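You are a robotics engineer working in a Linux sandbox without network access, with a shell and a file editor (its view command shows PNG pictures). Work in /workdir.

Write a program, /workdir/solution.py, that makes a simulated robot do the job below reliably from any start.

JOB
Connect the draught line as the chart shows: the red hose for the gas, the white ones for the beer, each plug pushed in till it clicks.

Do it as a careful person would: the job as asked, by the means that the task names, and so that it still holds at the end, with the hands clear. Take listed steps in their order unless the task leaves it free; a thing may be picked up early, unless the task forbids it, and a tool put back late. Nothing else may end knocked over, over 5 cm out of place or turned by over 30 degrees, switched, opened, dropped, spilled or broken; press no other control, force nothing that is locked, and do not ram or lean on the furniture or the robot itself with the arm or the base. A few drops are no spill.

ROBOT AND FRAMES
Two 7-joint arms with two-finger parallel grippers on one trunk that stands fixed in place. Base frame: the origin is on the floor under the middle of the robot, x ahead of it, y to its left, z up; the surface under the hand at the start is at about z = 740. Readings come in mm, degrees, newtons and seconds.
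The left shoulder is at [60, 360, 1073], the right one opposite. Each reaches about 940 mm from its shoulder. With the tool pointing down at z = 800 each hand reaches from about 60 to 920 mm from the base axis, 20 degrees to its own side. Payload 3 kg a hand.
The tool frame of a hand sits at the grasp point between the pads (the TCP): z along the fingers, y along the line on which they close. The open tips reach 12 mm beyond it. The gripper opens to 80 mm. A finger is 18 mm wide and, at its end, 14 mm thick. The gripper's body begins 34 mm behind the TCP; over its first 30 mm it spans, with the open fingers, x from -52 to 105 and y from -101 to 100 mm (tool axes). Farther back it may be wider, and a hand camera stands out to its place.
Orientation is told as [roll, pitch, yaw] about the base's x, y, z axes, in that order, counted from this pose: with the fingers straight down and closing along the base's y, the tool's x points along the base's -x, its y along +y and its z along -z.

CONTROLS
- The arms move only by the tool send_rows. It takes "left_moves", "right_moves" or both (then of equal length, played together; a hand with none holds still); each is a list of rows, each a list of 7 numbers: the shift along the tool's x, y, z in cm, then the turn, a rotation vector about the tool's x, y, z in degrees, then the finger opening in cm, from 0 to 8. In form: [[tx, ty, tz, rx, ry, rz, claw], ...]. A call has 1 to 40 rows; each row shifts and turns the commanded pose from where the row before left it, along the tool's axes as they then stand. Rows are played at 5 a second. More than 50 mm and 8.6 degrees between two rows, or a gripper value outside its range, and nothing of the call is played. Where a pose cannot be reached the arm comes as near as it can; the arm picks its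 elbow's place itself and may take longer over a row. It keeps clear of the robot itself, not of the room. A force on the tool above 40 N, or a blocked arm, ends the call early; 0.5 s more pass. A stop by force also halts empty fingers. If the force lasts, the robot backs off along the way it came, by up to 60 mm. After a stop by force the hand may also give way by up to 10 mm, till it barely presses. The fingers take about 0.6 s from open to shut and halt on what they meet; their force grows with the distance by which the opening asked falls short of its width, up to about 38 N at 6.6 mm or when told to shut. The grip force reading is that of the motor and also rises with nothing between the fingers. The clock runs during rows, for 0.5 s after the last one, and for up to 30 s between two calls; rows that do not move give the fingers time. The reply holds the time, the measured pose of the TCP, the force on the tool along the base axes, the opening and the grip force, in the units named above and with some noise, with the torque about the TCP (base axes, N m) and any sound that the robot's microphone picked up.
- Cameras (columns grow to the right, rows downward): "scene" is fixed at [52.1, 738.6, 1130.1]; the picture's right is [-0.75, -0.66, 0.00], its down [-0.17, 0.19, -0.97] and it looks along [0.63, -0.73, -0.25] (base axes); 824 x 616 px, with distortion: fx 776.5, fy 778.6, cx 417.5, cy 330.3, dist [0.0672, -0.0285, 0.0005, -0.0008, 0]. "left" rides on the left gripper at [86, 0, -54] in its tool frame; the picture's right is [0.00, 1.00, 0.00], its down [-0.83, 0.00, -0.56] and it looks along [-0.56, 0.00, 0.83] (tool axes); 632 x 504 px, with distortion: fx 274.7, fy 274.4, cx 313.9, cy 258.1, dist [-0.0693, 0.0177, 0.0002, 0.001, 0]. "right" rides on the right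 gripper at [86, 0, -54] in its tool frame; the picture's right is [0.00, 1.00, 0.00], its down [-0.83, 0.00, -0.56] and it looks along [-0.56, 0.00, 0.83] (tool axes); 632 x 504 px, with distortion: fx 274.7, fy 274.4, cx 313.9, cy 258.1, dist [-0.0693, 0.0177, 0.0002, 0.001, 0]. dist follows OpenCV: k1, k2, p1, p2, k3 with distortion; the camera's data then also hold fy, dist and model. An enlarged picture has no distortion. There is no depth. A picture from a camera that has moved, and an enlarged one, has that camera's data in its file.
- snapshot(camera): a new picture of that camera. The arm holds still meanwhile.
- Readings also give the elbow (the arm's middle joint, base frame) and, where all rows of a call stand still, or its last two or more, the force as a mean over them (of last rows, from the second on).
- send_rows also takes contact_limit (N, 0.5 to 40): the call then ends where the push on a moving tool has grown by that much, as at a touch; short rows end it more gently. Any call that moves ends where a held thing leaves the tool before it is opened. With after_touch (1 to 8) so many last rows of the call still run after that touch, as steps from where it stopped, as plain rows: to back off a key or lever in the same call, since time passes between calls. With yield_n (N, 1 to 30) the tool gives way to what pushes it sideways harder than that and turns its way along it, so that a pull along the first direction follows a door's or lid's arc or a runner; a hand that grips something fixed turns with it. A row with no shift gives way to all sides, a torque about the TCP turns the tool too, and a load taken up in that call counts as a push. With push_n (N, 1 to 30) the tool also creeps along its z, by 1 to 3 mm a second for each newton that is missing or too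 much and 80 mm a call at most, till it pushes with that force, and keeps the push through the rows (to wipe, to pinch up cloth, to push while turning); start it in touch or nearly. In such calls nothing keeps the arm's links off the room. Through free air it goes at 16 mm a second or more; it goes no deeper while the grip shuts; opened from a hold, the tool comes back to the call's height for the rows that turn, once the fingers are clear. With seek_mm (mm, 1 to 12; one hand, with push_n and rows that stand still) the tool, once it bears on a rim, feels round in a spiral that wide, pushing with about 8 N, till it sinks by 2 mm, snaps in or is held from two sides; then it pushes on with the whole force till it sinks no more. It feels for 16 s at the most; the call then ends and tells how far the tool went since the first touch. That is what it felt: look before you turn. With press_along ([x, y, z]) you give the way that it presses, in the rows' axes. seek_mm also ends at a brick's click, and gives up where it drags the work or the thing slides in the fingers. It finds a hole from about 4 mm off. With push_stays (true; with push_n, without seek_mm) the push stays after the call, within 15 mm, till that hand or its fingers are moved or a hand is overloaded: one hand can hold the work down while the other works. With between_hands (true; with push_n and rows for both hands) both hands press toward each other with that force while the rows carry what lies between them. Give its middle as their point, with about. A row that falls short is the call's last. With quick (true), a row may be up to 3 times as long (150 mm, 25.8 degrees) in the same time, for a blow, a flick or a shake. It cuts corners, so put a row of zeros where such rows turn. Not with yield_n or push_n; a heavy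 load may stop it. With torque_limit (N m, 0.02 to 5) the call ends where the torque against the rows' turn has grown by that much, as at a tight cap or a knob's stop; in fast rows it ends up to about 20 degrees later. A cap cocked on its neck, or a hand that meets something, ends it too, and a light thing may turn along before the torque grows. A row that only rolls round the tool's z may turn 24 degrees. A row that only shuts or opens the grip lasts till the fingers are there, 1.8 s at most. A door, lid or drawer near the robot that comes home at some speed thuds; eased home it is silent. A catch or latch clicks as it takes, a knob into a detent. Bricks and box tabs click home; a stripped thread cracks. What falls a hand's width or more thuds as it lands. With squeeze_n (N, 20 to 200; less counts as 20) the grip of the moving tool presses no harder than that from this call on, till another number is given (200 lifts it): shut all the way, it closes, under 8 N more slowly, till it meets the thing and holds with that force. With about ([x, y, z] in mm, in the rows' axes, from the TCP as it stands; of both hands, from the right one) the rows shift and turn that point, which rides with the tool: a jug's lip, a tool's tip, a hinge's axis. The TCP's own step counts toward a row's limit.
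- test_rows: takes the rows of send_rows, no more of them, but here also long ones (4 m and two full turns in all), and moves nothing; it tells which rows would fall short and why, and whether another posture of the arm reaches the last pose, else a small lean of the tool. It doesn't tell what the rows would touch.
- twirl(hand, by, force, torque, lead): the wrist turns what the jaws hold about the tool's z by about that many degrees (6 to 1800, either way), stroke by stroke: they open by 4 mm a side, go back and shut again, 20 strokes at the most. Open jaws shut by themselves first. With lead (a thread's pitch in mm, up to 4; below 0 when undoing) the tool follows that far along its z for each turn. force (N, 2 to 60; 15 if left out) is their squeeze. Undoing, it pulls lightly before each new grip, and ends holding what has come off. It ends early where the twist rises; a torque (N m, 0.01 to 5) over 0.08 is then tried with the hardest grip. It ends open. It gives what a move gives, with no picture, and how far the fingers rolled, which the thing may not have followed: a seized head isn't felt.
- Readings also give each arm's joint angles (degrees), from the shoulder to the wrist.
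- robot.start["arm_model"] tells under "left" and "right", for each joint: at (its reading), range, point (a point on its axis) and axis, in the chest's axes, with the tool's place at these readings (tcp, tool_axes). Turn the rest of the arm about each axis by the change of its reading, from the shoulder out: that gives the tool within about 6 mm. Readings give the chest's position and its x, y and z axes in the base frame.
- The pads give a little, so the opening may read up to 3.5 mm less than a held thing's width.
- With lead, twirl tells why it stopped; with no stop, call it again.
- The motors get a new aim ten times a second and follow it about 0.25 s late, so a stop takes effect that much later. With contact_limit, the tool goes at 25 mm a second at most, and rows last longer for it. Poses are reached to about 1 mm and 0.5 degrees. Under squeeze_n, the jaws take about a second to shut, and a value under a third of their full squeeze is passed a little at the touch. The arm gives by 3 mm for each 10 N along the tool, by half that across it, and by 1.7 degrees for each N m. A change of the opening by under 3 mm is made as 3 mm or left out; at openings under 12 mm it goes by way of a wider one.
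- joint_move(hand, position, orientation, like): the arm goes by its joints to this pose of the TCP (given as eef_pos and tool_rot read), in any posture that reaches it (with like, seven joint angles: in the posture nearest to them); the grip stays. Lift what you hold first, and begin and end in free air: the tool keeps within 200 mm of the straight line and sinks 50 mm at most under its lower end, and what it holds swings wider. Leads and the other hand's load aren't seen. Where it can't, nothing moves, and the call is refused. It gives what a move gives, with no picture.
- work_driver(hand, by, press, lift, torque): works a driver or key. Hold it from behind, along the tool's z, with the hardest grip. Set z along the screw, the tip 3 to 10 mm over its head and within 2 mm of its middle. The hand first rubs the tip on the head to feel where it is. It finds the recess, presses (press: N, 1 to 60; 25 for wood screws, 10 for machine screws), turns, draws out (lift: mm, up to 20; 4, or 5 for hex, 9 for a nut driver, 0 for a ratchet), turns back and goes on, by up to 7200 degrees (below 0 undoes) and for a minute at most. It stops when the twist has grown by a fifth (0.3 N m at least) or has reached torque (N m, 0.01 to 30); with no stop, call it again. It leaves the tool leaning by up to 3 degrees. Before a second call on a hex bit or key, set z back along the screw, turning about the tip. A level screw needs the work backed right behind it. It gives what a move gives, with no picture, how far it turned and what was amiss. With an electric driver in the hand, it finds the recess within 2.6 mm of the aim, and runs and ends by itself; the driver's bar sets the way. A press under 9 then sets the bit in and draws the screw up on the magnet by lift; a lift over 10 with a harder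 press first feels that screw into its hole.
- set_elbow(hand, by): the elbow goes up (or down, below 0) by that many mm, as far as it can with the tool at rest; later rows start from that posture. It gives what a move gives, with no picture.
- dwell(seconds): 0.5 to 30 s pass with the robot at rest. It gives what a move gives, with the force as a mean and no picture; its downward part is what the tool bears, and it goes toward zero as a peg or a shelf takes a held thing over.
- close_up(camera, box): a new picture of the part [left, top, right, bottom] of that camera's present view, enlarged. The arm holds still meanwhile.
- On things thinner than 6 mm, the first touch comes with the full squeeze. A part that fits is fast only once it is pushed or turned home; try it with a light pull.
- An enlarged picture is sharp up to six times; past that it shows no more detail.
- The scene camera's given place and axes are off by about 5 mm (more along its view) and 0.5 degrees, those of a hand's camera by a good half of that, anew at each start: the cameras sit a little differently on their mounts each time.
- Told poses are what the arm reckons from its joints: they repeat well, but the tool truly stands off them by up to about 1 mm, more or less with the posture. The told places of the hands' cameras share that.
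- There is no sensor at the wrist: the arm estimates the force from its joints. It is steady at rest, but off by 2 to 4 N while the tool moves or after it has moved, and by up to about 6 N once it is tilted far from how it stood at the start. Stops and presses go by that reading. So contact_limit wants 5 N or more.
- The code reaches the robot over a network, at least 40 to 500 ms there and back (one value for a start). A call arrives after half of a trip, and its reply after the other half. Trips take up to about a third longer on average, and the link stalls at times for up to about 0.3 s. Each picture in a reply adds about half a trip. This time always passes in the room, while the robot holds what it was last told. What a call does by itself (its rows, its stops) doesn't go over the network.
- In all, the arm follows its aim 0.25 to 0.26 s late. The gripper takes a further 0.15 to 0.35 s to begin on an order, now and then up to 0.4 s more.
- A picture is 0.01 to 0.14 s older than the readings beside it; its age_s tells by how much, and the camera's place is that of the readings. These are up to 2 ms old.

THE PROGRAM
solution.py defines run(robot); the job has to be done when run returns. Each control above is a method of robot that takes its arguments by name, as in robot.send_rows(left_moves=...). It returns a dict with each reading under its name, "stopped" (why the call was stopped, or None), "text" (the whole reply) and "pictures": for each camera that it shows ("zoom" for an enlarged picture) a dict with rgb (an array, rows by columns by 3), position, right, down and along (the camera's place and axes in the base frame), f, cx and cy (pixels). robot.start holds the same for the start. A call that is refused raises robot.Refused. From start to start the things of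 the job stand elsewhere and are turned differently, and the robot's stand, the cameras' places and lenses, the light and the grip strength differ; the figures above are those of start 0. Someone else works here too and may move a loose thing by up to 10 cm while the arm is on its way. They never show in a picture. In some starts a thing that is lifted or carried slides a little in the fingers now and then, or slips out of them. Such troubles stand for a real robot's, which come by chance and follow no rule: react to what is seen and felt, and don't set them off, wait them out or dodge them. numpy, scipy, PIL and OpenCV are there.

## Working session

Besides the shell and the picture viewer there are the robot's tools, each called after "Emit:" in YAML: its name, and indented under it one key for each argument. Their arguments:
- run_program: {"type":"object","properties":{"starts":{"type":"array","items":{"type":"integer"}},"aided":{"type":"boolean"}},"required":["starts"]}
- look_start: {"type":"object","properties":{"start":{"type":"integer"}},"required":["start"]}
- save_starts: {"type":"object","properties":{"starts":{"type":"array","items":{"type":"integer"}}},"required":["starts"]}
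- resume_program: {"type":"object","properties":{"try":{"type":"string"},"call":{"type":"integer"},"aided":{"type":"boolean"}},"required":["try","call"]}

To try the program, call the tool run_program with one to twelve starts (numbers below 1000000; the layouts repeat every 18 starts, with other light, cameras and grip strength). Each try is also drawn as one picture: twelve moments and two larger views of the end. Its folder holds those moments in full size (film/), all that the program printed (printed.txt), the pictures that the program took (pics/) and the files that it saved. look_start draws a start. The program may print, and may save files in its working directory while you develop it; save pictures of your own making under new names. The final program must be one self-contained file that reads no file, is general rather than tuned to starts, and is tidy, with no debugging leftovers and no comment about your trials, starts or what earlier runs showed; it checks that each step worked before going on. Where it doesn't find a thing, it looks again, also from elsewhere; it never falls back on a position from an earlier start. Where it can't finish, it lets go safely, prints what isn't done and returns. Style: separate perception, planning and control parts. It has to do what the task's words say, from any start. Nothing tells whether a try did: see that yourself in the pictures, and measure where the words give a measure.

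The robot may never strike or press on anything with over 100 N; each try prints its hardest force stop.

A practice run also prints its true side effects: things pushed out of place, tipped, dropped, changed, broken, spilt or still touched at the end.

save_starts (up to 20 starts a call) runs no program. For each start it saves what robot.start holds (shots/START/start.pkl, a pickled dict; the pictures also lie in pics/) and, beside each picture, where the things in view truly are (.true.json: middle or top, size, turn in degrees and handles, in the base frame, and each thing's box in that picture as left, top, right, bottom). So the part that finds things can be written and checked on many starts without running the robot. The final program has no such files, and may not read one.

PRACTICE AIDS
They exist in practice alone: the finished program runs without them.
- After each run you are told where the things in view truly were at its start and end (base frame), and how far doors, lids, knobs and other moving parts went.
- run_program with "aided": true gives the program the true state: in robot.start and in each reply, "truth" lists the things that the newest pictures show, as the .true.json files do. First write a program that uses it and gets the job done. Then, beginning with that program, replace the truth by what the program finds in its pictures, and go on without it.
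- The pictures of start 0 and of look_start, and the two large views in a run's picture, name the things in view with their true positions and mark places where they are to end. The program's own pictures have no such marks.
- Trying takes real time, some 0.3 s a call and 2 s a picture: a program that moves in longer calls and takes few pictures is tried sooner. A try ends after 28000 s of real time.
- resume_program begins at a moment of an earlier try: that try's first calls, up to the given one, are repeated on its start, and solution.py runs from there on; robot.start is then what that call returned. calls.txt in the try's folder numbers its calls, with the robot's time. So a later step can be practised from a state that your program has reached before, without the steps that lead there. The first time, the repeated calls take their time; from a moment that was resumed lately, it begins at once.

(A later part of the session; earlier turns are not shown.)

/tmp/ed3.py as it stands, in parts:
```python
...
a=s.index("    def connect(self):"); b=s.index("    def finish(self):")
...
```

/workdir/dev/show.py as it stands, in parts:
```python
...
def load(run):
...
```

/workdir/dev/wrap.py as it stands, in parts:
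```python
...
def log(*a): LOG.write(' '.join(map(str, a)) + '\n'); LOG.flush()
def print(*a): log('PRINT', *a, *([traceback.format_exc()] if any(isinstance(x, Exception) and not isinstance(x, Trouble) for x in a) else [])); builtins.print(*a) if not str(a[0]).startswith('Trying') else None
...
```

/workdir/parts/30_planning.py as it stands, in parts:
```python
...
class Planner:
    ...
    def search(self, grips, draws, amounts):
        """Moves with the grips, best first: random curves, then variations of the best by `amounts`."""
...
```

```bash
cd /workdir; sed -n 499,511p runs/062_start178/log.txt | cut -c1-200; echo; sed -n 335,351p runs/062_start178/log.txt | cut -c1-260; echo; grep -l "PRESS TAP" runs/*/log.txt; echo; sed -n 70,78p runs/062_start178/log.txt | cut -c1-200
```

```text
PRESS TAP IN
   1209.8 l [ 349.7  480.3 1119.7] [-0.1, 0.1, -0.1] F [0.2, 0.3, 0.6] w 79.7 J [-22, -45, 0, 151, 0, 73, -22]
   1213.2 r [ 745.9 -271.3  990.5] [0.1, -25.0, -0.1] F [1.8, -1.4, -0.7] w 79.7 J [7, 20, 0, 112, -7, 22, 13]
   1214.8 r [ 745.8 -270.7  875.2] [0.0, -24.8, -0.2] F [2.0, -1.0, -0.2] w 25.0 J [9, 32, -2, 112, -9, 10, 16]
   1218.6 r [ 767.5 -270.7  800.1] [0.0, -24.8, -0.2] F [1.6, -0.5, 0.4] w 25.0 J [9, 44, -3, 104, -9, 6, 17]
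   1219.8 r [ 766.3 -270.6  799.6] [0.0, -24.8, -0.2] F [1.2, -0.7, 0.5] w 15.7 J [9, 44, -3, 104, -9, 6, 17]
   1222.5 r [ 766.5 -270.4  799.4] [0.1, -24.5, -0.1] F [-3.2, -0.2, 1.8] w 15.7 J [9, 44, -2, 104, -9, 6, 16] stopped in row 11 (right hand): the force on the tool changed by as much as was asked; th
   1224.1 r [ 766.6 -270.3  799.6] [-0.2, -24.1, 0.0] F [-28.1, -1.1, 5.9] w 15.7 J [9, 44, -3, 104, -9, 7, 16]
   1226.3 r [ 766.6 -270.3  799.6] [-0.2, -24.1, 0.0] F [1.8, -0.5, 0.6] w 24.6 J [9, 44, -3, 104, -9, 7, 16]
   1228.8 r [ 754.6 -270.7  845.3] [0.0, -25.1, -0.1] F [2.1, -1.1, -1.7] w 24.6 J [9, 37, -3, 110, -9, 8, 16]
   1235.2 r [ 754.7 -270.9  990.4] [0.0, -25.2, 0.0] F [1.4, -1.2, -1.2] w 80.0 J [8, 21, 0, 110, -7, 23, 13]
   1237.6 r [ 656.5   13.9 1094.2] [0.1, 8.0, 0.1] F [0.5, -2.2, -1.0] w 80.0 J [28, 35, 3, 63, 2, 88, 31]
SCENE ('CO2 OUT', 'COOLER IN', 'COOLER OUT', 'FILTER OUT', 'KEG BEER', 'KEG GAS', 'TAP IN') [('r', ['CO2 OUT', 'KEG GAS'], 439, 51, True, []), ('w', ['COOLER IN', 'FILTER OUT'], 435, 27, True, [2]), (

MOVE pull white left None link 21 [543.1 169.3   0. ] cost 32.38 5.10 [546.6 108.9  54.4]
   828.7 l [543.5 169.6 989.5] [-0.1, 0.1, 0.3] F [1.6, 1.1, 0.0] w 79.4 J [24, 1, -2, 130, 0, 48, 21]
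   830.3 l [543.1 169.2 880. ] [-0.2, -0.1, -0.1] F [0.8, -1.0, -0.9] w 15.4 J [23, 13, -2, 133, 1, 33, 20]
   FIT [570.8 170.2 748.3] -178.6 pitch -1.0 from [567.1 169.3 748.3] -180.0 q 0.80
   831.9 l [547.  170.  807.6] [-0.2, 0.1, 1.2] F [-0.3, 1.1, -0.9] w 15.4 J [23, 23, -1, 132, 2, 24, 21]
   FIT [575.9 169.6 748.1] -177.5 pitch 6.8 from [570.8 170.2 748.3] -178.6 q 0.81
   TEST 19 True
   833.4 l [552.2 168.7 802.9] [-0.2, 0.1, 2.6] F [-0.4, 1.0, -0.1] w 15.4 J [23, 24, -1, 131, 2, 24, 22]
   836.1 l [552.1 169.3 762.6] [-0.2, 0.0, 2.6] F [-0.2, 0.1, 0.3] w 16.6 J [21, 30, 0, 129, 0, 19, 23] stopped in row 5 (left hand): the force on the tool changed by as much as was asked; the commanded pose now lies on the row's line, as far along as the tool
   837.2 l [552.6 168.9 781.3] [-0.2, -0.1, 2.6] F [0.8, 1.1, 1.1] w 14.1 J [21, 27, 0, 130, 0, 21, 23] stopped in row 2 (left hand): the held thing left the tool; the commanded pose is now the measured one
   838.0 l [552.5 168.8 767.6] [-0.2, 0.0, 2.6] F [1.4, 0.4, 1.7] w 14.1 J [21, 29, 0, 129, 0, 20, 23]
   839.5 l [552.5 169.  767.5] [-0.2, 0.0, 2.6] F [1.2, 0.3, 1.7] w 50.2 J [21, 29, 0, 129, 0, 20, 23]
   842.4 l [552.2 169.  824.3] [-0.2, -0.1, 2.6] F [1.0, 0.3, -0.4] w 50.2 J [21, 21, 0, 131, 0, 26, 23]
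   849.5 l [552.  169.1 989.7] [-0.2, -0.1, 2.6] F [0.4, 0.3, -0.9] w 80.0 J [21, 2, 0, 128, 0, 49, 23]
PRINT Trying anew: the fingers met something
   851.9 l [ 653.9   14.3 1091.5] [0.3, 8.1, 0.1] F [2.1, 0.9, -0.9] w 80.0 J [28, 30, 1, 70, 2, 85, 29]
SCENE ('CO2 OUT', 'COOLER IN', 'COOLER OUT', 'FILTER OUT', 'KEG BEER', 'KEG GAS', 'TAP IN') [('r', ['CO2 OUT', 'KEG GAS'], 439, 50, True, []), ('w', ['COOLER IN', 'FILTER OUT'], 435, 27, True, [2]), ('w', ['COOLER OUT', 'TAP IN'], 440, 27, True, []), ('w', ['K

runs/042_start98/log.txt
runs/062_start178/log.txt

   159.6 r [ 735.2 -270.4  799.6] [0.2, -24.9, 0.1] F [2.7, -0.7, -0.9] w 15.7 J [12, 41, -5, 112, -3, 1, 12]
   160.8 r [ 752.5 -270.5  799.1] [0.2, -24.8, 0.1] F [2.0, 0.2, -1.4] w 15.7 J [11, 43, -4, 108, -3, 4, 11]
   165.6 r [ 771.8 -270.6  799.8] [-0.2, -24.0, -0.1] F [1.7, -0.5, -3.4] w 15.7 J [11, 45, -4, 103, -3, 8, 12] the right tool went since the first touch: [11.2, 0.2, 0.1] heard: snap stopped in row 5
   167.1 r [ 772.  -270.5  799.5] [-0.4, -23.6, 0.0] F [-25.5, -3.0, 3.7] w 15.7 J [11, 45, -5, 102, -3, 8, 12]
   169.3 r [ 772.  -270.6  799.5] [-0.4, -23.6, 0.0] F [2.7, -0.7, -1.8] w 24.6 J [11, 45, -5, 103, -3, 8, 12]
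   170.7 r [ 760.6 -270.1  844.6] [-0.2, -23.9, 0.0] F [3.8, 0.0, -2.0] w 24.6 J [12, 38, -5, 108, -3, 10, 11]
   177.1 r [ 760.9 -270.6  990.6] [-0.2, -23.9, 0.0] F [1.8, -1.5, -3.4] w 80.0 J [12, 22, -5, 108, -3, 25, 10]
   179.4 r [ 656.4   14.1 1093.3] [0.0, 7.9, 0.1] F [1.7, -1.3, -0.4] w 80.0 J [30, 34, 1, 63, 3, 88, 30]
SCENE ('TAP IN',) [('r', [], 434, 35, True, []), ('w', ['TAP IN'], 433, 16, True, []), ('w', [], 433, 16, True, [1, 1]), ('w', [], 435, 106, True, [])] strays 0
```

```bash
cd /workdir; sed -n 196,303p runs/062_start181/log.txt | cut -c1-420 | grep -v "TEST\|SCENE" | sed 's/the commanded pose now lies.*//; s/the force on the tool changed by as much as was asked/LIMIT/'
```

```text
MOVE insert white left COOLER OUT link 0 [ 554.2 -123.    13.5] cost 8.11 0.02 [556.  -76.4   0. ]
   578.9 r [ 350.  -480.7 1119.8] [0.2, 0.0, 0.2] F [0.4, 0.8, 0.2] w 80.0 J [-22, -45, 0, 151, 0, 73, -22]
   581.9 l [ 554.  -123.4  990.4] [0.0, -0.1, 13.7] F [0.0, -0.4, 1.2] w 80.0 J [43, 29, 1, 89, 0, 61, 58]
   583.7 l [ 554.  -122.6  879.8] [0.0, 0.1, 13.2] F [0.1, 1.6, -1.7] w 25.0 J [43, 37, 1, 93, -1, 49, 58]
   FIT [ 568.4 -116.1  748.3] 14.7 pitch 0.2 from [ 566.9 -120.   748.3] 13.5 q 0.97
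   586.3 l [531.  -26.9 879.8] [0.0, 0.1, 13.2] F [-2.1, 1.6, -0.4] w 25.0 J [38, 25, 0, 114, 0, 40, 52]
   588.7 l [ 554.4 -122.7  879.8] [0.0, 0.1, 13.3] F [-0.5, 0.0, -3.3] w 25.0 J [42, 37, 1, 93, -1, 49, 58]
   590.2 l [ 556.3 -119.3  811.9] [-0.1, -29.7, 14.9] F [2.0, -1.2, -1.1] w 25.0 J [66, 44, -21, 102, -28, 26, 91]
   FIT [ 565.2 -117.   753.7] 13.7 pitch 12.3 from [ 568.4 -116.1  748.3] 14.7 q 0.94
   592.8 l [ 552.4 -120.4  809.7] [-0.1, -34.0, 13.5] F [2.1, -0.8, 0.4] w 25.0 J [71, 45, -26, 103, -32, 23, 96]
   595.5 l [ 552.5 -120.1  759.6] [-0.1, -34.0, 13.5] F [1.0, 0.4, 0.1] w 25.0 J [70, 52, -26, 100, -32, 20, 99]
   597.0 l [ 552.4 -120.2  760. ] [-0.1, -34.0, 13.5] F [0.8, 0.3, 0.9] w 15.8 J [70, 51, -26, 100, -32, 20, 99]
   600.3 l [ 554.2 -122.9  815.8] [0.0, -30.0, 13.3] F [0.5, -1.3, 0.0] w 15.8 J [66, 43, -21, 102, -29, 25, 90]
   608.6 l [555.9 -76.6 816.2] [-0.2, -29.7, -0.1] F [-0.7, -1.1, -0.1] w 15.8 J [63, 38, -23, 113, -36, 11, 81]
   610.5 l [579.  -75.5 794.4] [-0.4, -30.1, 0.1] F [-1.0, -1.7, 0.9] w 15.8 J [61, 43, -23, 109, -35, 9, 80]
   611.9 l [596.  -76.1 794.8] [-0.3, -30.1, 0.1] F [-0.3, -1.3, 0.4] w 15.8 J [58, 44, -21, 106, -34, 10, 78]
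   621.0 l [604.1 -75.3 798.4] [0.6, -27.7, -0.8] F [-1.9, -0.8, -1.2] w 15.5 J [54, 44, -16, 104, -31, 14, 72] the left tool went since the first touch: [5.8, 0.5, 2.8] stopped in row 5 (left hand): it sank and bears again, or is held from two sides; the commanded pose is now the measured one
   623.8 l [604.7 -76.4 796.4] [0.7, -29.6, -0.3] F [-26.8, 5.1, 6.0] w 15.8 J [56, 45, -19, 104, -32, 12, 75]
   626.5 l [605.2 -76.4 795.2] [-0.3, -29.8, 0.2] F [-28.2, 4.5, 9.9] w 15.8 J [56, 45, -20, 104, -32, 11, 76]
   629.6 l [605.4 -76.8 793.3] [-0.3, -30.2, 0.3] F [-30.1, 4.8, 15.7] w 15.8 J [57, 46, -20, 104, -32, 11, 76]
   631.1 l [605.3 -76.6 792.9] [-0.7, -30.6, 0.4] F [-0.4, -3.2, 9.5] w 15.8 J [58, 46, -21, 104, -33, 10, 77]
   632.5 l [604.3 -75.9 793.8] [-1.2, -31.0, 0.9] F [-1.2, -2.0, 1.0] w 15.8 J [59, 46, -22, 105, -33, 9, 78] stopped in row 2 (left hand): LIMIT; 
   642.6 l [ 554.3 -123.4  815.4] [-0.1, -30.1, 13.6] F [0.9, -0.8, 0.0] w 15.8 J [68, 44, -23, 102, -26, 25, 89]
   645.5 l [ 554.6 -123.7  760.1] [-0.1, -30.1, 13.7] F [1.8, 1.7, 2.4] w 15.8 J [68, 51, -23, 99, -26, 21, 92]
   647.0 l [ 553.8 -123.2  759. ] [-0.1, -30.2, 13.7] F [2.5, 1.1, 0.6] w 24.8 J [68, 51, -23, 99, -26, 21, 92]
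   650.3 l [ 554.  -123.3  823.6] [-0.1, -30.1, 13.7] F [0.9, 0.0, -1.1] w 24.8 J [68, 43, -23, 103, -26, 25, 89]
   657.7 l [ 554.4 -123.3  989.6] [-0.2, -30.2, 13.7] F [0.1, 0.5, 0.0] w 79.6 J [69, 25, -23, 103, -25, 41, 80]
PRINT Trying anew: the plug does not click
   659.6 l [ 503.4  -35.5 1090.6] [0.0, 8.1, 0.2] F [-2.0, -1.5, -1.6] w 79.6 J [41, 11, -1, 100, 5, 75, 38]
MOVE insert white right COOLER OUT link 0 [ 553.6 -122.8   17. ] cost 8.95 0.40 [555.8 -75.9   0. ]
   665.7 l [ 350.1  479.9 1120.2] [-0.1, -0.2, 0.2] F [-0.4, -0.3, -2.6] w 79.6 J [-22, -45, 0, 151, 0, 73, -22]
   668.2 r [ 554.  -122.7  990. ] [-0.3, 0.0, 16.9] F [-1.2, 1.1, -0.4] w 80.0 J [20, 5, 5, 124, -1, 50, 9]
   669.6 r [ 553.9 -122.8  879.5] [0.2, -0.1, 16.9] F [-0.8, 2.2, -1.8] w 24.8 J [25, 16, 0, 127, 0, 35, 8]
   FIT [ 567.9 -116.3  748.3] 20.4 pitch 0.0 from [ 566.9 -119.   748.3] 17.0 q 0.97
   671.3 r [525.  -27.3 880.1] [0.0, -0.1, 16.8] F [0.1, -0.2, 0.2] w 24.8 J [32, 19, 2, 122, -1, 37, 20]
   673.7 r [ 553.2 -121.6  880.3] [0.1, -0.1, 17.0] F [0.2, 2.3, -0.2] w 24.8 J [25, 16, 0, 127, 0, 35, 9]
   675.2 r [ 555.4 -120.2  811.9] [0.1, -29.9, 20.2] F [1.1, 0.0, 0.8] w 24.8 J [38, 29, -13, 141, -6, -19, 15]
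   FIT [ 566.1 -117.8  752.1] 19.9 pitch 11.1 from [ 567.9 -116.3  748.3] 20.4 q 0.93
   678.1 r [ 553.1 -121.9  807.4] [-0.1, -34.2, 19.8] F [0.9, 0.9, 0.8] w 24.8 J [41, 31, -15, 142, -3, -27, 15]
   681.0 r [ 553.5 -122.5  757.4] [-0.1, -34.2, 19.7] F [0.0, 2.1, 2.1] w 24.8 J [40, 41, -13, 138, -3, -32, 16]
   682.5 r [ 553.5 -122.5  757.4] [-0.1, -34.2, 19.7] F [0.1, 2.1, 2.1] w 16.2 J [40, 41, -13, 138, -3, -32, 16]
   685.8 r [ 553.6 -123.   815.6] [0.0, -29.9, 17.0] F [-2.2, 0.1, -0.3] w 16.2 J [42, 28, -15, 142, -1, -19, 15]
   690.1 r [555.8 -76.1 815.6] [-0.2, -30.2, 0.1] F [1.0, 0.4, -0.3] w 16.2 J [70, 35, -35, 136, 9, -8, 35]
   692.8 r [577.6 -76.5 794.3] [-0.1, -30.2, 0.2] F [-0.2, 0.7, 0.7] w 16.2 J [64, 39, -30, 131, 8, -9, 35]
   694.2 r [595.3 -76.  794. ] [-0.1, -30.2, 0.2] F [-0.5, 1.7, 0.8] w 16.2 J [62, 40, -29, 128, 7, -8, 34]
   712.1 r [604.7 -76.3 787.1] [0.2, -29.4, -0.7] F [-6.9, -3.8, -3.3] w 16.0 J [59, 41, -27, 126, 8, -6, 33] the right tool went since the first touch: [2.3, 0.9, -6.4]
   713.6 r [596.9 -72.3 791. ] [0.7, -30.1, -0.3] F [0.2, 1.0, 0.9] w 16.0 J [60, 40, -28, 127, 8, -8, 33]
   715.1 r [578.4 -72.5 790.8] [0.7, -30.0, -0.4] F [-0.1, 0.5, 2.2] w 16.0 J [63, 39, -29, 130, 9, -9, 34]
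   720.8 r [ 553.6 -123.2  815.4] [0.0, -30.1, 17.1] F [-0.2, 1.5, 0.8] w 16.0 J [42, 28, -15, 142, -1, -19, 15]
   723.8 r [ 552.6 -123.1  759.8] [0.1, -30.1, 17.1] F [-0.8, 1.9, 1.1] w 16.0 J [39, 38, -12, 138, -1, -25, 16]
   725.3 r [ 552.6 -123.1  759.7] [0.1, -30.0, 17.1] F [-0.9, 1.9, 1.1] w 25.0 J [40, 38, -12, 138, -1, -25, 16]
   728.6 r [ 553.2 -123.   824.4] [0.1, -30.1, 17.1] F [-0.5, 0.5, -0.8] w 25.0 J [42, 26, -15, 142, -1, -18, 14]
   735.9 r [ 553.3 -123.5  989.5] [0.0, -30.1, 17.1] F [0.1, 0.8, 1.2] w 79.6 J [84, -1, -61, 143, -29, 7, 32]
PRINT Trying anew: the plug does not click
   738.6 r [ 502.2  -32.6 1091.2] [0.1, 7.9, -0.1] F [-0.9, 0.7, 0.2] w 79.6 J [41, 3, -6, 110, 5, 73, 33]
MOVE insert white right COOLER OUT link 0 [ 553.1 -125.1    9.5] cost 11.36 2.10 [556.  -76.4   0. ]
   743.3 r [ 553.3 -124.9  990.5] [0.1, 0.1, 9.5] F [-0.2, 2.0, 0.7] w 79.6 J [25, 5, 0, 124, 0, 50, 15]
   745.1 r [ 553.  -124.7  880.3] [0.0, -0.1, 9.4] F [-0.5, 2.8, -1.0] w 25.2 J [25, 16, 0, 128, 0, 35, 16]
   FIT [ 567.9 -120.8  748.3] 12.5 pitch -0.2 from [ 565.9 -123.   748.3] 9.5 q 0.97
   746.9 r [536.7 -26.7 879.9] [-0.1, 0.0, 9.3] F [-0.3, 2.1, 0.0] w 25.2 J [32, 21, 2, 120, -1, 38, 26]
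   748.5 r [ 553.  -124.8  880.7] [0.2, -0.1, 9.4] F [-2.0, 2.0, 1.1] w 25.2 J [24, 16, 0, 128, 0, 35, 16]
   750.2 r [ 555.2 -123.8  811.4] [-0.1, -30.0, 12.4] F [-0.4, 2.1, 1.5] w 25.2 J [53, 31, -28, 141, -14, -18, 34]
   FIT [ 565.5 -121.8  751.9] 11.4 pitch 10.4 from [ 567.9 -120.8  748.3] 12.5 q 0.92
   752.5 r [ 552.6 -123.9  807.9] [0.1, -34.1, 11.2] F [-0.2, 1.1, 0.9] w 25.2 J [58, 34, -32, 142, -9, -25, 34]
   755.3 r [ 552.1 -124.   758.3] [0.0, -34.1, 11.2] F [-0.3, 0.9, 0.1] w 25.2 J [56, 44, -28, 138, -7, -30, 36]
   756.6 r [ 552.1 -124.   758.4] [0.0, -34.1, 11.2] F [-0.2, 0.9, 0.3] w 16.4 J [56, 43, -28, 138, -7, -30, 36]
   759.8 r [ 552.9 -125.1  816.6] [0.3, -30.0, 9.3] F [0.6, 1.5, 0.7] w 16.4 J [55, 30, -29, 142, -10, -17, 34]
   765.4 r [556.2 -76.  816.6] [-0.3, -30.0, 0.1] F [0.9, 0.9, 0.9] w 16.4 J [70, 35, -37, 136, -4, -8, 47]
   767.3 r [578.6 -76.8 795.8] [0.2, -30.1, -0.1] F [-0.8, 1.2, -0.2] w 16.4 J [64, 39, -33, 131, -5, -9, 47]
   768.7 r [595.5 -76.1 796.1] [0.2, -30.1, -0.1] F [-1.6, 1.5, 1.1] w 16.4 J [61, 39, -31, 128, -5, -8, 46]
   780.5 r [611.4 -76.6 800.4] [-1.1, -25.6, 0.7] F [-1.3, -0.1, 0.2] w 15.8 J [53, 37, -25, 124, -7, 0, 42] the right tool went since the first touch: [9.7, 0.0, 5.1] stopped in row 5 (right hand): it sank and bears again, or is held from two sides; the commanded pose is now the measured one
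   783.4 r [611.2 -76.7 799.3] [-0.4, -29.4, 0.3] F [-29.3, -3.8, 13.7] w 15.8 J [58, 39, -29, 125, -6, -5, 44]
   786.5 r [611.2 -76.7 799. ] [0.4, -30.3, -0.2] F [-28.6, -6.2, 23.8] w 16.0 J [58, 40, -30, 125, -5, -6, 44]
   788.2 r [611.3 -77.  799.3] [0.5, -30.4, -0.2] F [-5.4, 1.4, 3.7] w 16.0 J [58, 40, -30, 126, -5, -7, 44] stops so far: 1, the hardest at 40 N stopped in row 5 (right hand): the force on the tool passed its limit at 40 N (the readings are from after the stop); the commanded pose is now the measured one
   790.9 r [611.6 -76.7 799.3] [0.1, -29.8, 0.2] F [-35.6, -3.0, 10.0] w 15.8 J [58, 40, -29, 125, -5, -6, 44] stops so far: 1, the hardest at 40 N
   792.4 r [611.6 -76.7 799.2] [0.4, -30.1, 0.0] F [-8.3, 0.7, 4.6] w 15.8 J [58, 40, -29, 126, -5, -6, 44] stops so far: 1, the hardest at 40 N
   793.9 r [605.5 -76.8 796.8] [0.4, -30.2, 0.0] F [-15.3, 0.3, -0.3] w 15.8 J [59, 40, -30, 127, -5, -7, 44] stops so far: 1, the hardest at 40 N stopped in row 2 (right hand): LIMIT; 
   801.4 r [ 558.1 -124.7  817.1] [-0.2, -30.3, 9.6] F [-0.6, 1.4, 0.8] w 15.8 J [56, 31, -30, 141, -10, -17, 34] stops so far: 1, the hardest at 40 N
   804.3 r [ 558.2 -125.2  759.6] [0.2, -30.6, 9.4] F [1.8, 1.8, 0.8] w 15.8 J [52, 41, -26, 137, -9, -23, 36] stops so far: 1, the hardest at 40 N
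   805.8 r [ 558.2 -125.3  759.7] [0.2, -30.5, 9.4] F [1.8, 1.9, 1.0] w 24.8 J [52, 41, -26, 137, -9, -23, 36] stops so far: 1, the hardest at 40 N
   809.2 r [ 558.2 -124.4  824.6] [0.2, -30.5, 9.4] F [-0.1, 1.2, 0.3] w 24.8 J [56, 29, -30, 141, -9, -16, 33] stops so far: 1, the hardest at 40 N
   816.4 r [ 558.7 -125.9  989.7] [0.2, -30.6, 9.4] F [-0.2, 0.3, -0.1] w 79.8 J [94, 0, -73, 142, -38, 10, 49] stops so far: 1, the hardest at 40 N
PRINT Trying anew: the plug does not click
   819.5 r [ 501.7  -32.9 1090.7] [0.0, 8.0, -0.2] F [-0.8, 0.5, 0.5] w 79.8 J [44, 3, -9, 110, 5, 73, 33] stops so far: 1, the hardest at 40 N
MOVE insert white right TAP IN link 21 [ 520.3 -215.3  -35.5] cost 12.74 0.00 [ 563.  -319.8    0. ]
   824.6 r [ 520.3 -215.2  990.6] [0.2, -0.1, -35.7] F [0.9, 3.0, -0.4] w 79.8 J [18, -5, -1, 137, 0, 47, 53] stops so far: 1, the hardest at 40 N
   826.6 r [ 520.7 -215.1  880.4] [-0.1, 0.1, -35.6] F [-0.2, 1.7, 1.7] w 25.2 J [18, 8, 0, 140, 0, 31, 52] stops so far: 1, the hardest at 40 N
   FIT [ 524.2 -217.4  748.3] -36.7 pitch 0.1 from [ 524.2 -218.2  748.3] -35.5 q 1.00
   828.4 r [ 462.6 -296.2  880.3] [0.1, 0.0, -35.6] F [-2.2, 2.6, 1.0] w 25.2 J [13, -2, -4, 155, 0, 27, 44] stops so far: 1, the hardest at 40 N
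   830.8 r [ 520.3 -216.4  880.4] [-0.1, 0.1, -35.6] F [-1.1, 2.2, 0.9] w 25.2 J [17, 8, 0, 140, 0, 31, 52] stops so far: 1, the hardest at 40 N
   832.5 r [ 519.3 -214.3  811. ] [-0.1, -24.8, -36.7] F [-0.2, 0.6, 1.4] w 25.2 J [44, 20, -27, 141, -61, 12, 116] stops so far: 1, the hardest at 40 N
   FIT [ 524.4 -217.2  748.3] -36.8 pitch -0.3 from [ 524.2 -217.4  748.3] -36.7 q 0.85
   835.3 r [ 519.8 -213.7  806.2] [-0.1, -24.8, -36.7] F [-0.5, 1.0, 1.3] w 25.2 J [44, 21, -27, 141, -62, 12, 116] stops so far: 1, the hardest at 40 N
   838.0 r [ 520.1 -214.3  756.5] [-0.2, -24.8, -36.7] F [0.1, 0.9, -0.7] w 25.2 J [54, 34, -37, 138, -58, 1, 119] stops so far: 1, the hardest at 40 N
   839.6 r [ 519.3 -214.1  756.7] [0.0, -25.1, -36.7] F [0.6, 1.5, -0.7] w 15.8 J [56, 35, -38, 138, -57, 1, 119] stops so far: 1, the hardest at 40 N
   842.7 r [ 520.1 -214.9  815.3] [0.1, -24.9, -35.6] F [-0.5, 2.3, -0.1] w 0.0 J [64, 24, -45, 144, -41, 5, 100] stops so far: 1, the hardest at 40 N stopped in row 5 (right hand): the held thing left the tool; the commanded pose is now the measured one
   844.2 r [ 520.4 -215.2  815.4] [0.1, -24.9, -35.7] F [0.2, 2.0, -0.1] w 25.0 J [64, 24, -45, 144, -42, 5, 100] stops so far: 1, the hardest at 40 N
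   845.4 r [ 520.5 -215.4  824.3] [0.1, -24.9, -35.7] F [0.1, 2.2, -0.7] w 25.0 J [65, 22, -46, 145, -42, 7, 100] stops so far: 1, the hardest at 40 N
   852.6 r [ 520.3 -215.6  989.5] [0.1, -24.9, -35.7] F [-0.3, 0.3, -1.3] w 79.6 J [68, -12, -46, 144, -49, 40, 93] stops so far: 1, the hardest at 40 N
PRINT Trying anew: the hose has caught on something or slipped
   855.0 r [ 501.4  -33.1 1091. ] [-0.1, 7.9, 0.0] F [-2.1, 2.2, 1.5] w 79.6 J [47, 3, -12, 110, 5, 73, 32] stops so far: 1, the hardest at 40 N
```

```bash
cd /workdir; sed -n 359,463p runs/062_start181/log.txt | cut -c1-330 | grep "MOVE\|FIT\|touch\|PRINT" | sed 's/stops so far.*at 40 N//'; ls runs/062_start181/pics | wc -l; cat dev/show3.py | head -40; python - <<'E'
import pickle
r=pickle.load(open('/workdir/runs/062_start181/rec.pkl','rb'))['rec']
k=0
for i,x in enumerate(r):
    if x[0]=='move': print(i,k,x[1]['grip']['kind'],x[1]['grip']['port']); k+=1
E
```

```text
MOVE insert white right COOLER OUT link 0 [ 574.1 -159.3   26.5] cost 11.02 0.00 [556.  -76.4   0. ]
   FIT [ 585.4 -150.5  748.3] 29.2 pitch 0.1 from [ 584.7 -153.7  748.3] 26.5 q 0.98
   FIT [ 583.5 -152.1  751.7] 28.8 pitch 8.3 from [ 585.4 -150.5  748.3] 29.2 q 0.95
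   1058.0 r [610.7 -76.6 799.1] [-0.8, -24.9, 0.4] F [-1.2, 1.4, 3.3] w 16.0 J [59, 39, -27, 123, 21, 1, 19] the right tool went since the first touch: [8.7, 0.1, 4.4]  stopped in row 5 (right hand): it sank and bears again, or is held from two sides; the commanded pose is now the measured one
PRINT Trying anew: the plug does not click
MOVE insert white left COOLER OUT link 21 [ 577.5 -161.4   21. ] cost 12.23 0.61 [556.  -76.4   0. ]
   FIT [ 590.8 -152.3  748.3] 24.9 pitch 0.4 from [ 589.7 -156.7  748.3] 21.0 q 0.97
   FIT [ 588.9 -153.5  751.8] 25.3 pitch 13.1 from [ 590.8 -152.3  748.3] 24.9 q 0.95
   1141.6 l [604.9 -74.9 795. ] [-0.8, -29.3, -1.2] F [-3.0, -0.4, -0.1] w 16.0 J [54, 44, -18, 105, -34, 10, 75] the left tool went since the first touch: [2.7, 1.5, 1.0]  stopped in row 5 (left hand): it sank and bears again, or is held from two sides; the commanded pose is now the measured 
PRINT Trying anew: the plug does not click
MOVE hoist white right None link 0 [ 569.8 -231.1  -20.5] cost 14.26 0.00 [ 570.9 -199.2   16.2]
   FIT [ 568.6 -230.8  748.3] -19.0 pitch -0.1 from [ 569.8 -231.1  748.3] -20.5 q 1.00
   FIT [ 568.3 -230.9  748.8] -19.9 pitch 1.0 from [ 568.6 -230.8  748.3] -19.0 q 1.00
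MOVE insert white right TAP IN link 21 [ 564.8 -200.2   24.5] cost 13.23 0.00 [ 563.  -319.8    0. ]
   FIT [ 570.5 -195.8  748.3] 24.3 pitch 0.5 from [ 570.8 -197.4  748.3] 24.5 q 1.00
   FIT [ 570.5 -196.   748.6] 24.5 pitch -0.6 from [ 570.5 -195.8  748.3] 24.3 q 0.96
   1279.3 r [ 622.  -319.9  799.7] [-0.2, -23.7, -0.2] F [-2.1, 1.8, 0.2] w 15.8 J [9, 29, -3, 136, 8, -9, -1] the right tool went since the first touch: [11.4, 0.2, 0.2] heard: snap  stopped in row 5 (right hand): it sank and bears again, or is held from two sides; the commanded pose is now t
260
# montage over runs: show3.py run:k ...
__name__='x';exec(open('/workdir/dev/show.py').read())
ims=[]
for a in sys.argv[1:]:
  run,ks=a.split(':');st,O=load('runs/'+run)
  for k in range(int(ks.split('-')[0]),min(int(ks.split('-')[-1])+1,len(O))):
    o=O[k];b=bench_of(o);s=o['scene'];im=draw(b,s.hoses,[e for h in s.hoses for e in h.ends if e],s.area).copy()
    for u in b.pixel(s.strays).astype(int).tolist() if len(s.strays) else (): cv2.circle(im,u,2,(0,128,255),-1)
    if o['move']: im[:60]=0;draw_move(b,im,o['move']);im[60:90]=im[5:35]
    cv2.putText(im,'%s:%d %s %s'%(run[9:],k,'' if o.get('ok',True) else 'FAIL',''.join('%d<%d '%(i,s.hoses.index(u)) for i,h in enumerate(s.hoses) for u in h.beneath)),(400,84),0,.7,(0,255,255),2)
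    ims.append(im[60:425,30:])
n=len(ims);mont(ims,'view/m.png',2 if n<=4 else 3,scale=1 if n<=4 else .66)
2 0 hoist None
7 1 hoist None
12 2 rake None
16 3 hoist None
21 4 insert CO2 OUT
26 5 insert KEG GAS
31 6 hoist None
36 7 pull None
40 8 hoist None
45 9 insert COOLER OUT
50 10 insert COOLER OUT
55 11 insert COOLER OUT
60 12 insert TAP IN
65 13 hoist None
70 14 hoist None
75 15 hoist None
80 16 insert COOLER OUT
85 17 insert COOLER OUT
90 18 hoist None
95 19 insert TAP IN
100 20 insert COOLER OUT
105 21 insert FILTER OUT
110 22 insert COOLER IN
115 23 insert KEG BEER
120 24 insert FILTER IN
```

```bash
cd /workdir; export OMP_NUM_THREADS=1; python dev/show3.py 062_start181:9-9 062_start181:16-17 062_start181:20-20; python - <<'E'
import pickle,cv2,numpy as np
r=pickle.load(open('/workdir/runs/062_start181/rec.pkl','rb'))['rec']
ims=[]
for i in (47,82):
    x=r[i]; print(x[0])
    for p,_,_ in x[1]:
        im=cv2.resize(p['rgb'],(400,340)); ims.append(im)
rows=[np.hstack(ims[:3]),np.hstack(ims[3:6])]
cv2.imwrite('view/a.png',np.vstack(rows)[...,::-1])
E
```

```text
fit
fit
```

View /workdir/view/m.png

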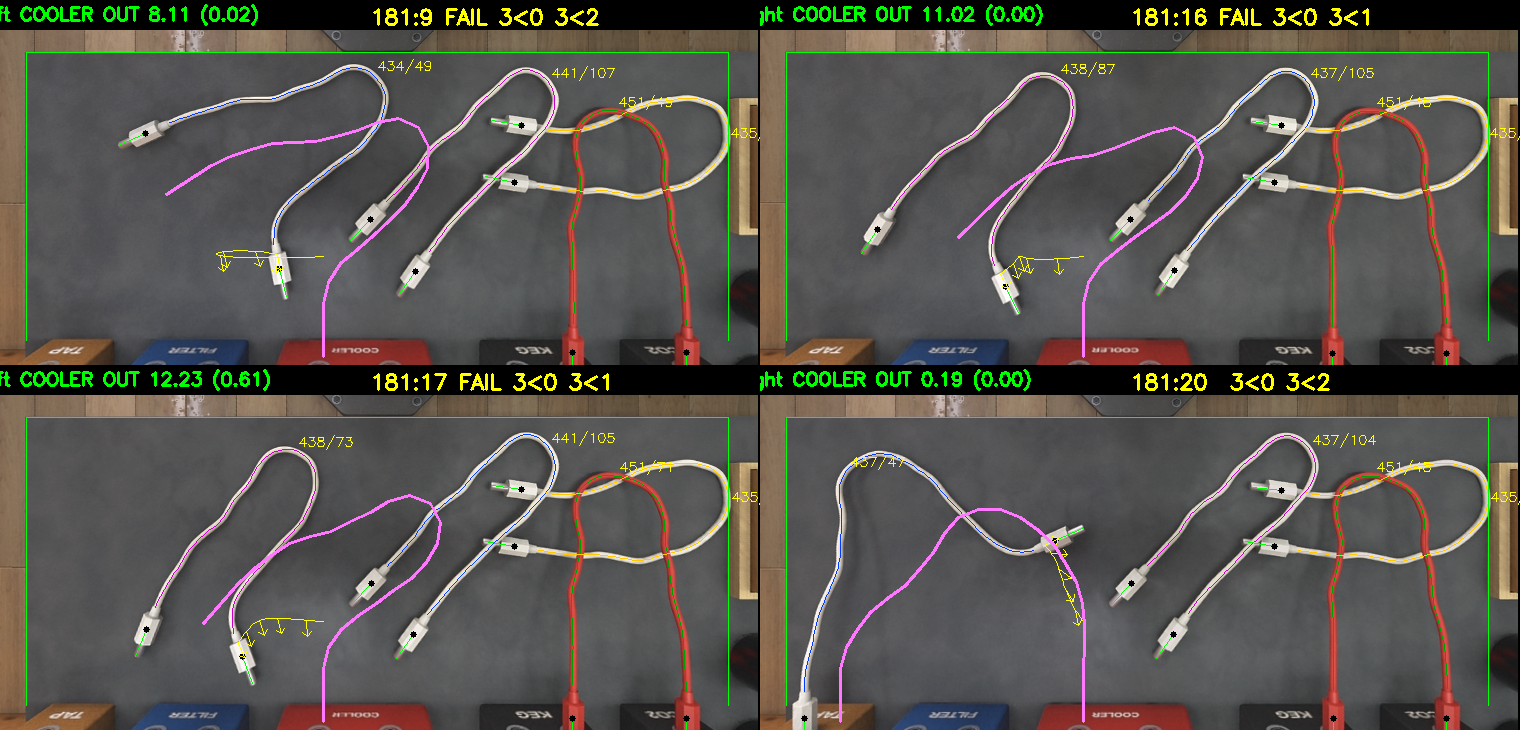

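View /workdir/view/a.png

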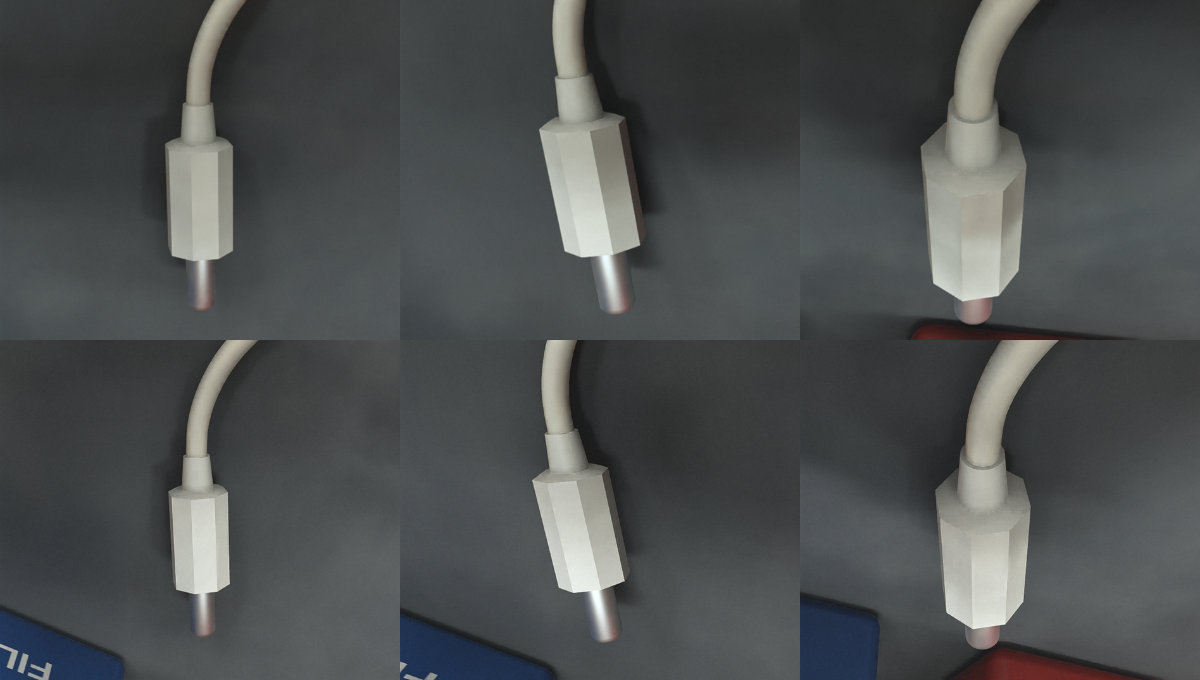

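```bash
cd /workdir; cat > dev/t64.py <<'E'
import glob,re,sys,collections
rows=[]
for f in sorted(glob.glob('runs/0[3-6]*/log.txt')):
    txt=open(f).read().split('\nMOVE ')[1:]
    for k,b in enumerate(txt):
        if not b.startswith('insert'): continue
        b=b.split('\nSCENE')[0]
        p=re.findall(r'FIT \[(.*?)\] \S+ pitch (\S+)',b)
        if len(p)<2 or 'first touch' not in b: continue
        pitch=float(p[-1][1]); cool='COOLER' in b.split('\n')[0]
        res=pitch-min(max(pitch,-20),4 if cool else 9)
        rows.append((f[5:-8],k,cool,pitch,res,'does not click' not in b,re.search(r'first touch: \[(.*?)\]',b)[1]))
print(len(rows),'fails',sum(not r[5] for r in rows))
for r in rows:
    if abs(r[4])>1.5 or not r[5]: print(r)
E
python dev/t64.py
```

```text
571 fails 14
('040_start98', 4, False, -5.9, 0.0, False, '19.2, -8.3, -4.0')
('040_start98', 8, False, 2.4, 0.0, False, '4.0, -5.7, 2.9')
('043_start104', 3, False, 1.8, 0.0, False, '1.5, -0.6, -1.1')
('043_start105', 22, False, 1.9, 0.0, False, '4.6, 0.1, -0.3')
('043_start105', 25, True, 5.8, 1.7999999999999998, True, '5.5, -0.3, -0.1')
('047_start125', 5, False, 0.7, 0.0, False, '0.4, 5.5, 1.4')
('047_start129', 10, True, -1.6, 0.0, False, '1.8, 6.2, 1.0')
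('047_start134', 15, False, 1.9, 0.0, False, '4.7, 0.2, -5.3')
('062_start178', 3, True, -1.2, 0.0, False, '2.2, 4.1, -5.2')
('062_start181', 9, True, 12.3, 8.3, False, '5.8, 0.5, 2.8')
('062_start181', 10, True, 11.1, 7.1, False, '2.3, 0.9, -6.4')
('062_start181', 11, True, 10.4, 6.4, False, '9.7, 0.0, 5.1')
('062_start181', 16, True, 8.3, 4.300000000000001, False, '8.7, 0.1, 4.4')
('062_start181', 17, True, 13.1, 9.1, False, '2.7, 1.5, 1.0')
('062_start182', 12, True, 4.6, 0.5999999999999996, False, '0.5, 2.4, 6.5')
```

```bash
cd /workdir; sed -n 476,484p runs/062_start181/log.txt | cut -c1-200; echo; sed -n 370,384p runs/062_start181/log.txt | cut -c1-220 | sed 's/stops so far.*at 40 N//'; grep -n "class End" -A32 parts/20_perception.py; grep -n "^def fit_plug" -A48 parts/20_perception.py
```

```text
   1317.3 r [ 479.5 -116.6  815.2] [0.2, -30.1, 114.2] F [-0.5, 1.1, -0.2] w 16.8 J [8, 20, 16, 135, 47, 34, -132] stops so far: 2, the hardest at 40 N
   1324.3 r [555.8 -77.  815.9] [-0.1, -30.0, 0.0] F [-0.8, 1.4, -1.3] w 16.8 J [72, 37, -30, 130, 54, -6, -4] stops so far: 2, the hardest at 40 N
   1326.2 r [576.7 -77.  797.6] [0.0, -30.0, 0.0] F [-0.4, 0.0, -0.2] w 16.8 J [66, 40, -25, 126, 53, -7, -4] stops so far: 2, the hardest at 40 N
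   1327.5 r [593.8 -77.2 796.7] [-0.1, -29.9, 0.0] F [-1.0, -0.6, -1.9] w 16.8 J [65, 42, -26, 123, 52, -5, -4] stops so far: 2, the hardest at 40 N
   1332.6 r [614.2 -77.1 798.5] [-0.3, -29.1, 0.5] F [-1.3, 0.2, -2.2] w 16.8 J [64, 43, -28, 120, 50, -1, -4] the right tool went since the first touch: [16.3, 0.0, 1.8] heard: snap stops so far: 2, 
   1334.4 r [614.5 -76.9 798.5] [-0.4, -28.5, 0.5] F [-28.1, -3.1, 3.1] w 16.8 J [65, 43, -29, 120, 49, 0, -3] stops so far: 2, the hardest at 40 N
   1336.7 r [614.4 -77.  798.6] [-0.4, -28.5, 0.5] F [0.2, 0.8, -1.7] w 24.8 J [65, 43, -29, 120, 49, 0, -3] stops so far: 2, the hardest at 40 N
   1338.2 r [599.8 -77.  842.5] [-0.1, -29.2, 0.4] F [-1.5, 1.8, -0.2] w 24.8 J [73, 38, -37, 125, 47, 1, -1] stops so far: 2, the hardest at 40 N
   1344.9 r [599.9 -76.6 989.4] [-0.1, -29.2, 0.5] F [-0.7, 1.9, -0.3] w 79.6 J [102, 29, -72, 128, 33, 19, 8] stops so far: 2, the hardest at 40 N

   1035.0 r [ 571.5 -158.1  757.4] [-0.2, -33.8, 29.1] F [1.3, 1.3, 1.8] w 16.4 J [6, 41, 14, 138, 2, -31, -16] 
   1038.2 r [ 573.1 -159.   816.3] [0.1, -30.0, 26.4] F [-0.1, 1.5, -1.0] w 16.4 J [8, 28, 13, 141, 7, -19, -15] 
   1044.1 r [555.8 -76.3 815.6] [-0.3, -30.0, 0.1] F [0.8, 2.0, 0.1] w 16.4 J [71, 35, -32, 134, 25, -7, 21] 
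   1046.0 r [577.8 -76.5 795.4] [-0.3, -30.0, 0.1] F [-2.0, 2.2, -0.4] w 16.4 J [65, 39, -28, 130, 24, -8, 20] 
   1047.4 r [595.1 -76.4 795.3] [-0.3, -30.0, 0.1] F [-0.7, 1.8, 1.3] w 16.4 J [62, 40, -27, 127, 23, -7, 20] 
   1058.0 r [610.7 -76.6 799.1] [-0.8, -24.9, 0.4] F [-1.2, 1.4, 3.3] w 16.0 J [59, 39, -27, 123, 21, 1, 19] the right tool went since the first touch: [8.7, 0.1, 4.4]  stopped in row 
   1060.9 r [610.8 -76.6 798.1] [-0.4, -29.1, 0.0] F [-29.1, -4.0, 13.6] w 16.0 J [61, 41, -27, 124, 22, -4, 19] 
   1063.9 r [610.9 -76.8 797.8] [0.3, -30.3, -0.1] F [-28.6, -5.6, 21.5] w 16.0 J [60, 41, -26, 124, 22, -6, 19] 
   1065.6 r [611.2 -76.9 798. ] [0.3, -30.2, -0.2] F [-4.7, -0.6, 4.4] w 15.8 J [60, 41, -26, 125, 22, -6, 19]  stopped in row 6 (right hand): the force on the tool passed its limit at
   1068.3 r [611.3 -76.7 798.2] [0.0, -29.7, 0.0] F [-35.1, -4.6, 10.2] w 15.8 J [60, 41, -27, 124, 22, -5, 19] 
   1069.8 r [611.3 -76.8 798. ] [0.3, -30.0, -0.2] F [-8.0, -1.3, 7.0] w 15.8 J [60, 41, -26, 124, 22, -6, 19] 
   1071.2 r [606.8 -76.8 796.7] [0.2, -30.2, -0.1] F [-11.1, -1.2, 1.3] w 15.8 J [60, 41, -27, 125, 23, -6, 20]  stopped in row 2 (right hand): the force on the tool changed by as much
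   1079.1 r [ 578.2 -158.9  816. ] [0.0, -30.3, 26.4] F [-0.1, 1.2, 1.1] w 15.8 J [8, 29, 13, 140, 8, -19, -16] 
   1082.0 r [ 577.8 -159.   760. ] [-0.1, -30.3, 26.4] F [0.3, 0.4, 1.1] w 15.8 J [9, 39, 12, 136, 7, -25, -17] 
   1083.5 r [ 577.8 -159.   760.1] [-0.1, -30.3, 26.4] F [0.3, 0.4, 1.3] w 24.8 J [9, 39, 12, 136, 7, -25, -17] 
189:class End:
190-    """One end of a hose: a plug that lies loose, or one that sits in the socket `port`."""
191-    centre: np.ndarray
192-    yaw: float
193-    port: str = None
194-    doubt: float = 0.0
195-    pitch: float = 0.0
196-    pinned: bool = False    # the hose's other half lies across this one
197-    hooks: bool = False     # from here the hose runs under another one, and further on over it
198-    two_way: bool = False   # its stem touches a hose, so that it may as well point the other way
199-
200-    @property
201-    def tail(self):
202-        return self.centre - PLUG_TAIL * heading(self.yaw)
203-
204-    @property
205-    def tip(self):
206-        pitch = np.radians(self.pitch)
207-        return self.centre + PLUG_TIP * (np.cos(pitch) * heading(self.yaw) + np.sin(pitch) * Z)
208-
209-
210-@dataclass(eq=False)
211-class Hose:
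212-    """A hose from the collar of ends[0] on; ends[1] is None where that plug was not seen."""
213-    colour: str
214-    ends: tuple
215-    points: np.ndarray
216-    certainty: float = 0.0
217-    beneath: Counter = field(default_factory=Counter)   # the hoses that lie across this one, and how often
218-
219-    @property
220-    def ports(self):
221-        return [end.port for end in self.ends if end and end.port]
579:def fit_plug(views, colour, guess, search):
580-    """Fit a plug's outline to close views, from a guess that is within `search` mm.
581-
582-    Returns the plug and the weakest contrast (0 to 1) along its outline in a view.
583-    """
584-    maps = [close_map(view, colour) for view in views]
585-    in_space = len(views) > 1
586-    frame = np.array([heading(guess.yaw), heading(guess.yaw + 90), Z * in_space])
587-
588-    def contrasts(p, widths):
589-        out = []
590-        for view, image in zip(views, maps):
591-            points, outward = plug_outline(view, guess.centre + p[:3] @ frame, guess.yaw + p[3], *p[4:] * in_space)
592-            steps = np.multiply.outer(widths, outward)
593-            out.append(stands_out(image, points - steps, points + steps).mean())
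594-        return np.array(out)
595-
596-    def cost(p, widths):
597-        return 0.0002 * p[2] ** 2 + 0.00003 * p[4] ** 2 - contrasts(p, widths).mean()
598-
599-    def refined(p):
600-        for widths, size in (((1.0, 2.0, 3.0), 2.0), ((0.4, 0.9), 0.6)):
601-            simplex = np.r_[[p], p + size * np.diag([1, 1, 0.5, 3, 2, 4])]
602-            fit = optimize.minimize(cost, p, args=(widths,), method="Nelder-Mead",
603-                                    options=dict(initial_simplex=simplex, xatol=0.1, fatol=1e-4))
604-            p = fit.x
605-        return fit
606-
607-    offsets = np.arange(-search, search + 0.1, 2.0)
608-    rough = min((np.r_[u, v, np.zeros(4)] for u in offsets for v in offsets), key=lambda p: cost(p, (1.5, 3.0)))
609-    rolls = (0, 15, 30) if in_space else (0,)
610-    p = min((refined(np.r_[rough[:5], roll]) for roll in rolls), key=lambda fit: fit.fun).x
611-    return End(guess.centre + p[:3] @ frame, guess.yaw + p[3], pitch=p[4]), contrasts(p, (1.0, 2.0)).min()
```

```bash
cd /workdir; cat dev/mkres.py; cat dev/build.sh; head -c 1500 dev/res.py; python - <<'E'
import glob,re,numpy as np
P=[]
for f in sorted(glob.glob('runs/0[3-6]*/log.txt')):
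    for b in open(f).read().split('\nMOVE ')[1:]:
        if b.startswith('insert'):
            p=re.findall(r'FIT \[(.*?)\] \S+ pitch (\S+)',b.split('\nSCENE')[0])
            if len(p)>1: P.append(float(p[-1][1]))
print(np.histogram(P,[-30,-10,-6,-3,-1.5,1.5,3,6,10,30]))
E
```

```text
# mkres.py run:k ...  -> dev/res.py with the state of those moments; prints the call numbers
import sys,re,pickle,numpy as np
S={}
for a in sys.argv[1:]:
    run,k=a.split(':');L=open('runs/%s/log.txt'%run).read().split('\n');t=0;n=0;side=[];last='r'
    for l in L:
        m=re.match(r'\s+([\d.]+) ([lr]) \[',l)
        if m:
            last=m[2]
            if n<=int(k):t=float(m[1])
        if l.startswith('SCENE'): n+=1;side.append(dict(l='left',r='right')[last])
    C=[l.split() for l in open('runs/%s/calls.txt'%run) if l[0].isdigit()]
    print(a,[c for c in C if float(c[1])<=t+0.05][-1][0])
    sc=[r[1] for r in pickle.load(open('runs/%s/rec.pkl'%run,'rb'))['rec'] if r[0]=='scene']
    by={s:c for s,c in zip(side,sc)}
    for s,o in(('left','right'),('right','left')): by.setdefault(s,by.get(o))
    S[t]=dict(area=[float(v) for v in sc[0]['area']],entered=list(sc[int(k)]['taken']),sockets={s:{p:v.tolist() for p,v in c['sockets'].items()} for s,c in by.items()},mount={s:c['mount'].tolist() for s,c in by.items()})
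open('dev/res.py','w').write('''
STATES = %r
_init = Job.__init__
def init(self, robot):
    st = dict(robot.start); st['pictures'] = {s: robot.snapshot(camera=s)['pictures'][s] for s in ('left', 'right')}
    robot.start = st
    _init(self, robot); self.state = STATES[min(STATES, key=lambda t: abs(t - st['t']))]
    self.entered = set(self.state['entered'])
Job.__init__ = init
def fs(self):
    self.sockets = {s: {p: np.array(v) for p, v in d.items()} for s, d in self.state['sockets'].items()}
    for s, h in self.hands.items(): h.mount = np.array(self.state['mount'][s])
    self.scene = Scene(self.sockets['right'], tuple(self.state['area']), [], (), np.zeros((0, 3)))
Job.find_sockets = fs
'''%S)
cd /workdir; cat parts/*.py > solution.py; for f in "$@"; do cat dev/$f.py >> solution.py; done; python3 -c "import ast;ast.parse(open('solution.py').read())"

STATES = {243.1: {'area': [352.0035157182858, -323.95507159534145, 378.04492840465855], 'entered': ['CO2 OUT', 'KEG GAS'], 'sockets': {'left': {'CO2 OUT': [638.0650938562372, 299.66303300349773, 792.3428269641553], 'KEG GAS': [638.0650938562372, 199.1466992609371, 792.3428269641553], 'KEG BEER': [638.0650938562372, 151.39864555590344, 792.3428269641553], 'COOLER IN': [638.0650938562372, 37.97178313050403, 792.3428269641553], 'COOLER OUT': [638.0650938562372, -25.77917403897265, 792.3428269641553], 'FILTER IN': [638.0650938562372, -124.3641408069252, 792.3428269641553], 'FILTER OUT': [638.0650938562372, -172.10688826099013, 792.3428269641553], 'TAP IN': [638.0650938562372, -268.01154321043435, 792.3428269641553]}, 'right': {'CO2 OUT': [640.0035157182858, 297.88221651162456, 792.4367543593967], 'KEG GAS': [640.0035157182858, 197.36588276906394, 792.4367543593967], 'KEG BEER': [640.0035157182858, 149.61782906403027, 792.4367543593967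], 'COOLER IN': [640.0035157182858, 36.19096663863086, 792.4367543593967], 'COOLER OUT': [640.0035157182858, -27.559990530845816, 792.4367543593967], 'FILTER IN': [640.0035157182858, -126.14495729879839, 792.4367543593967], 'FILTER OUT': [640.0035157182858, -173.8877047528633, 792.4367543593967], 'TAP IN': [640.0035157182858, -269.7923597023075, 792.4367543593967]}}, 'mount': {'left': [86.1283000751699, 4.067387341190575, -53.25950286484845, 0.0023532869774537377, 0.1479838759278534, -0.09924696180392249], 'right': [84.37640288067331, 3.816430838827(array([  2,  13,  38,  64, 320,  92,  47,   5,   4]), array([-30. , -10. ,  -6. ,  -3. ,  -1.5,   1.5,   3. ,   6. ,  10. ,
        30. ]))
```

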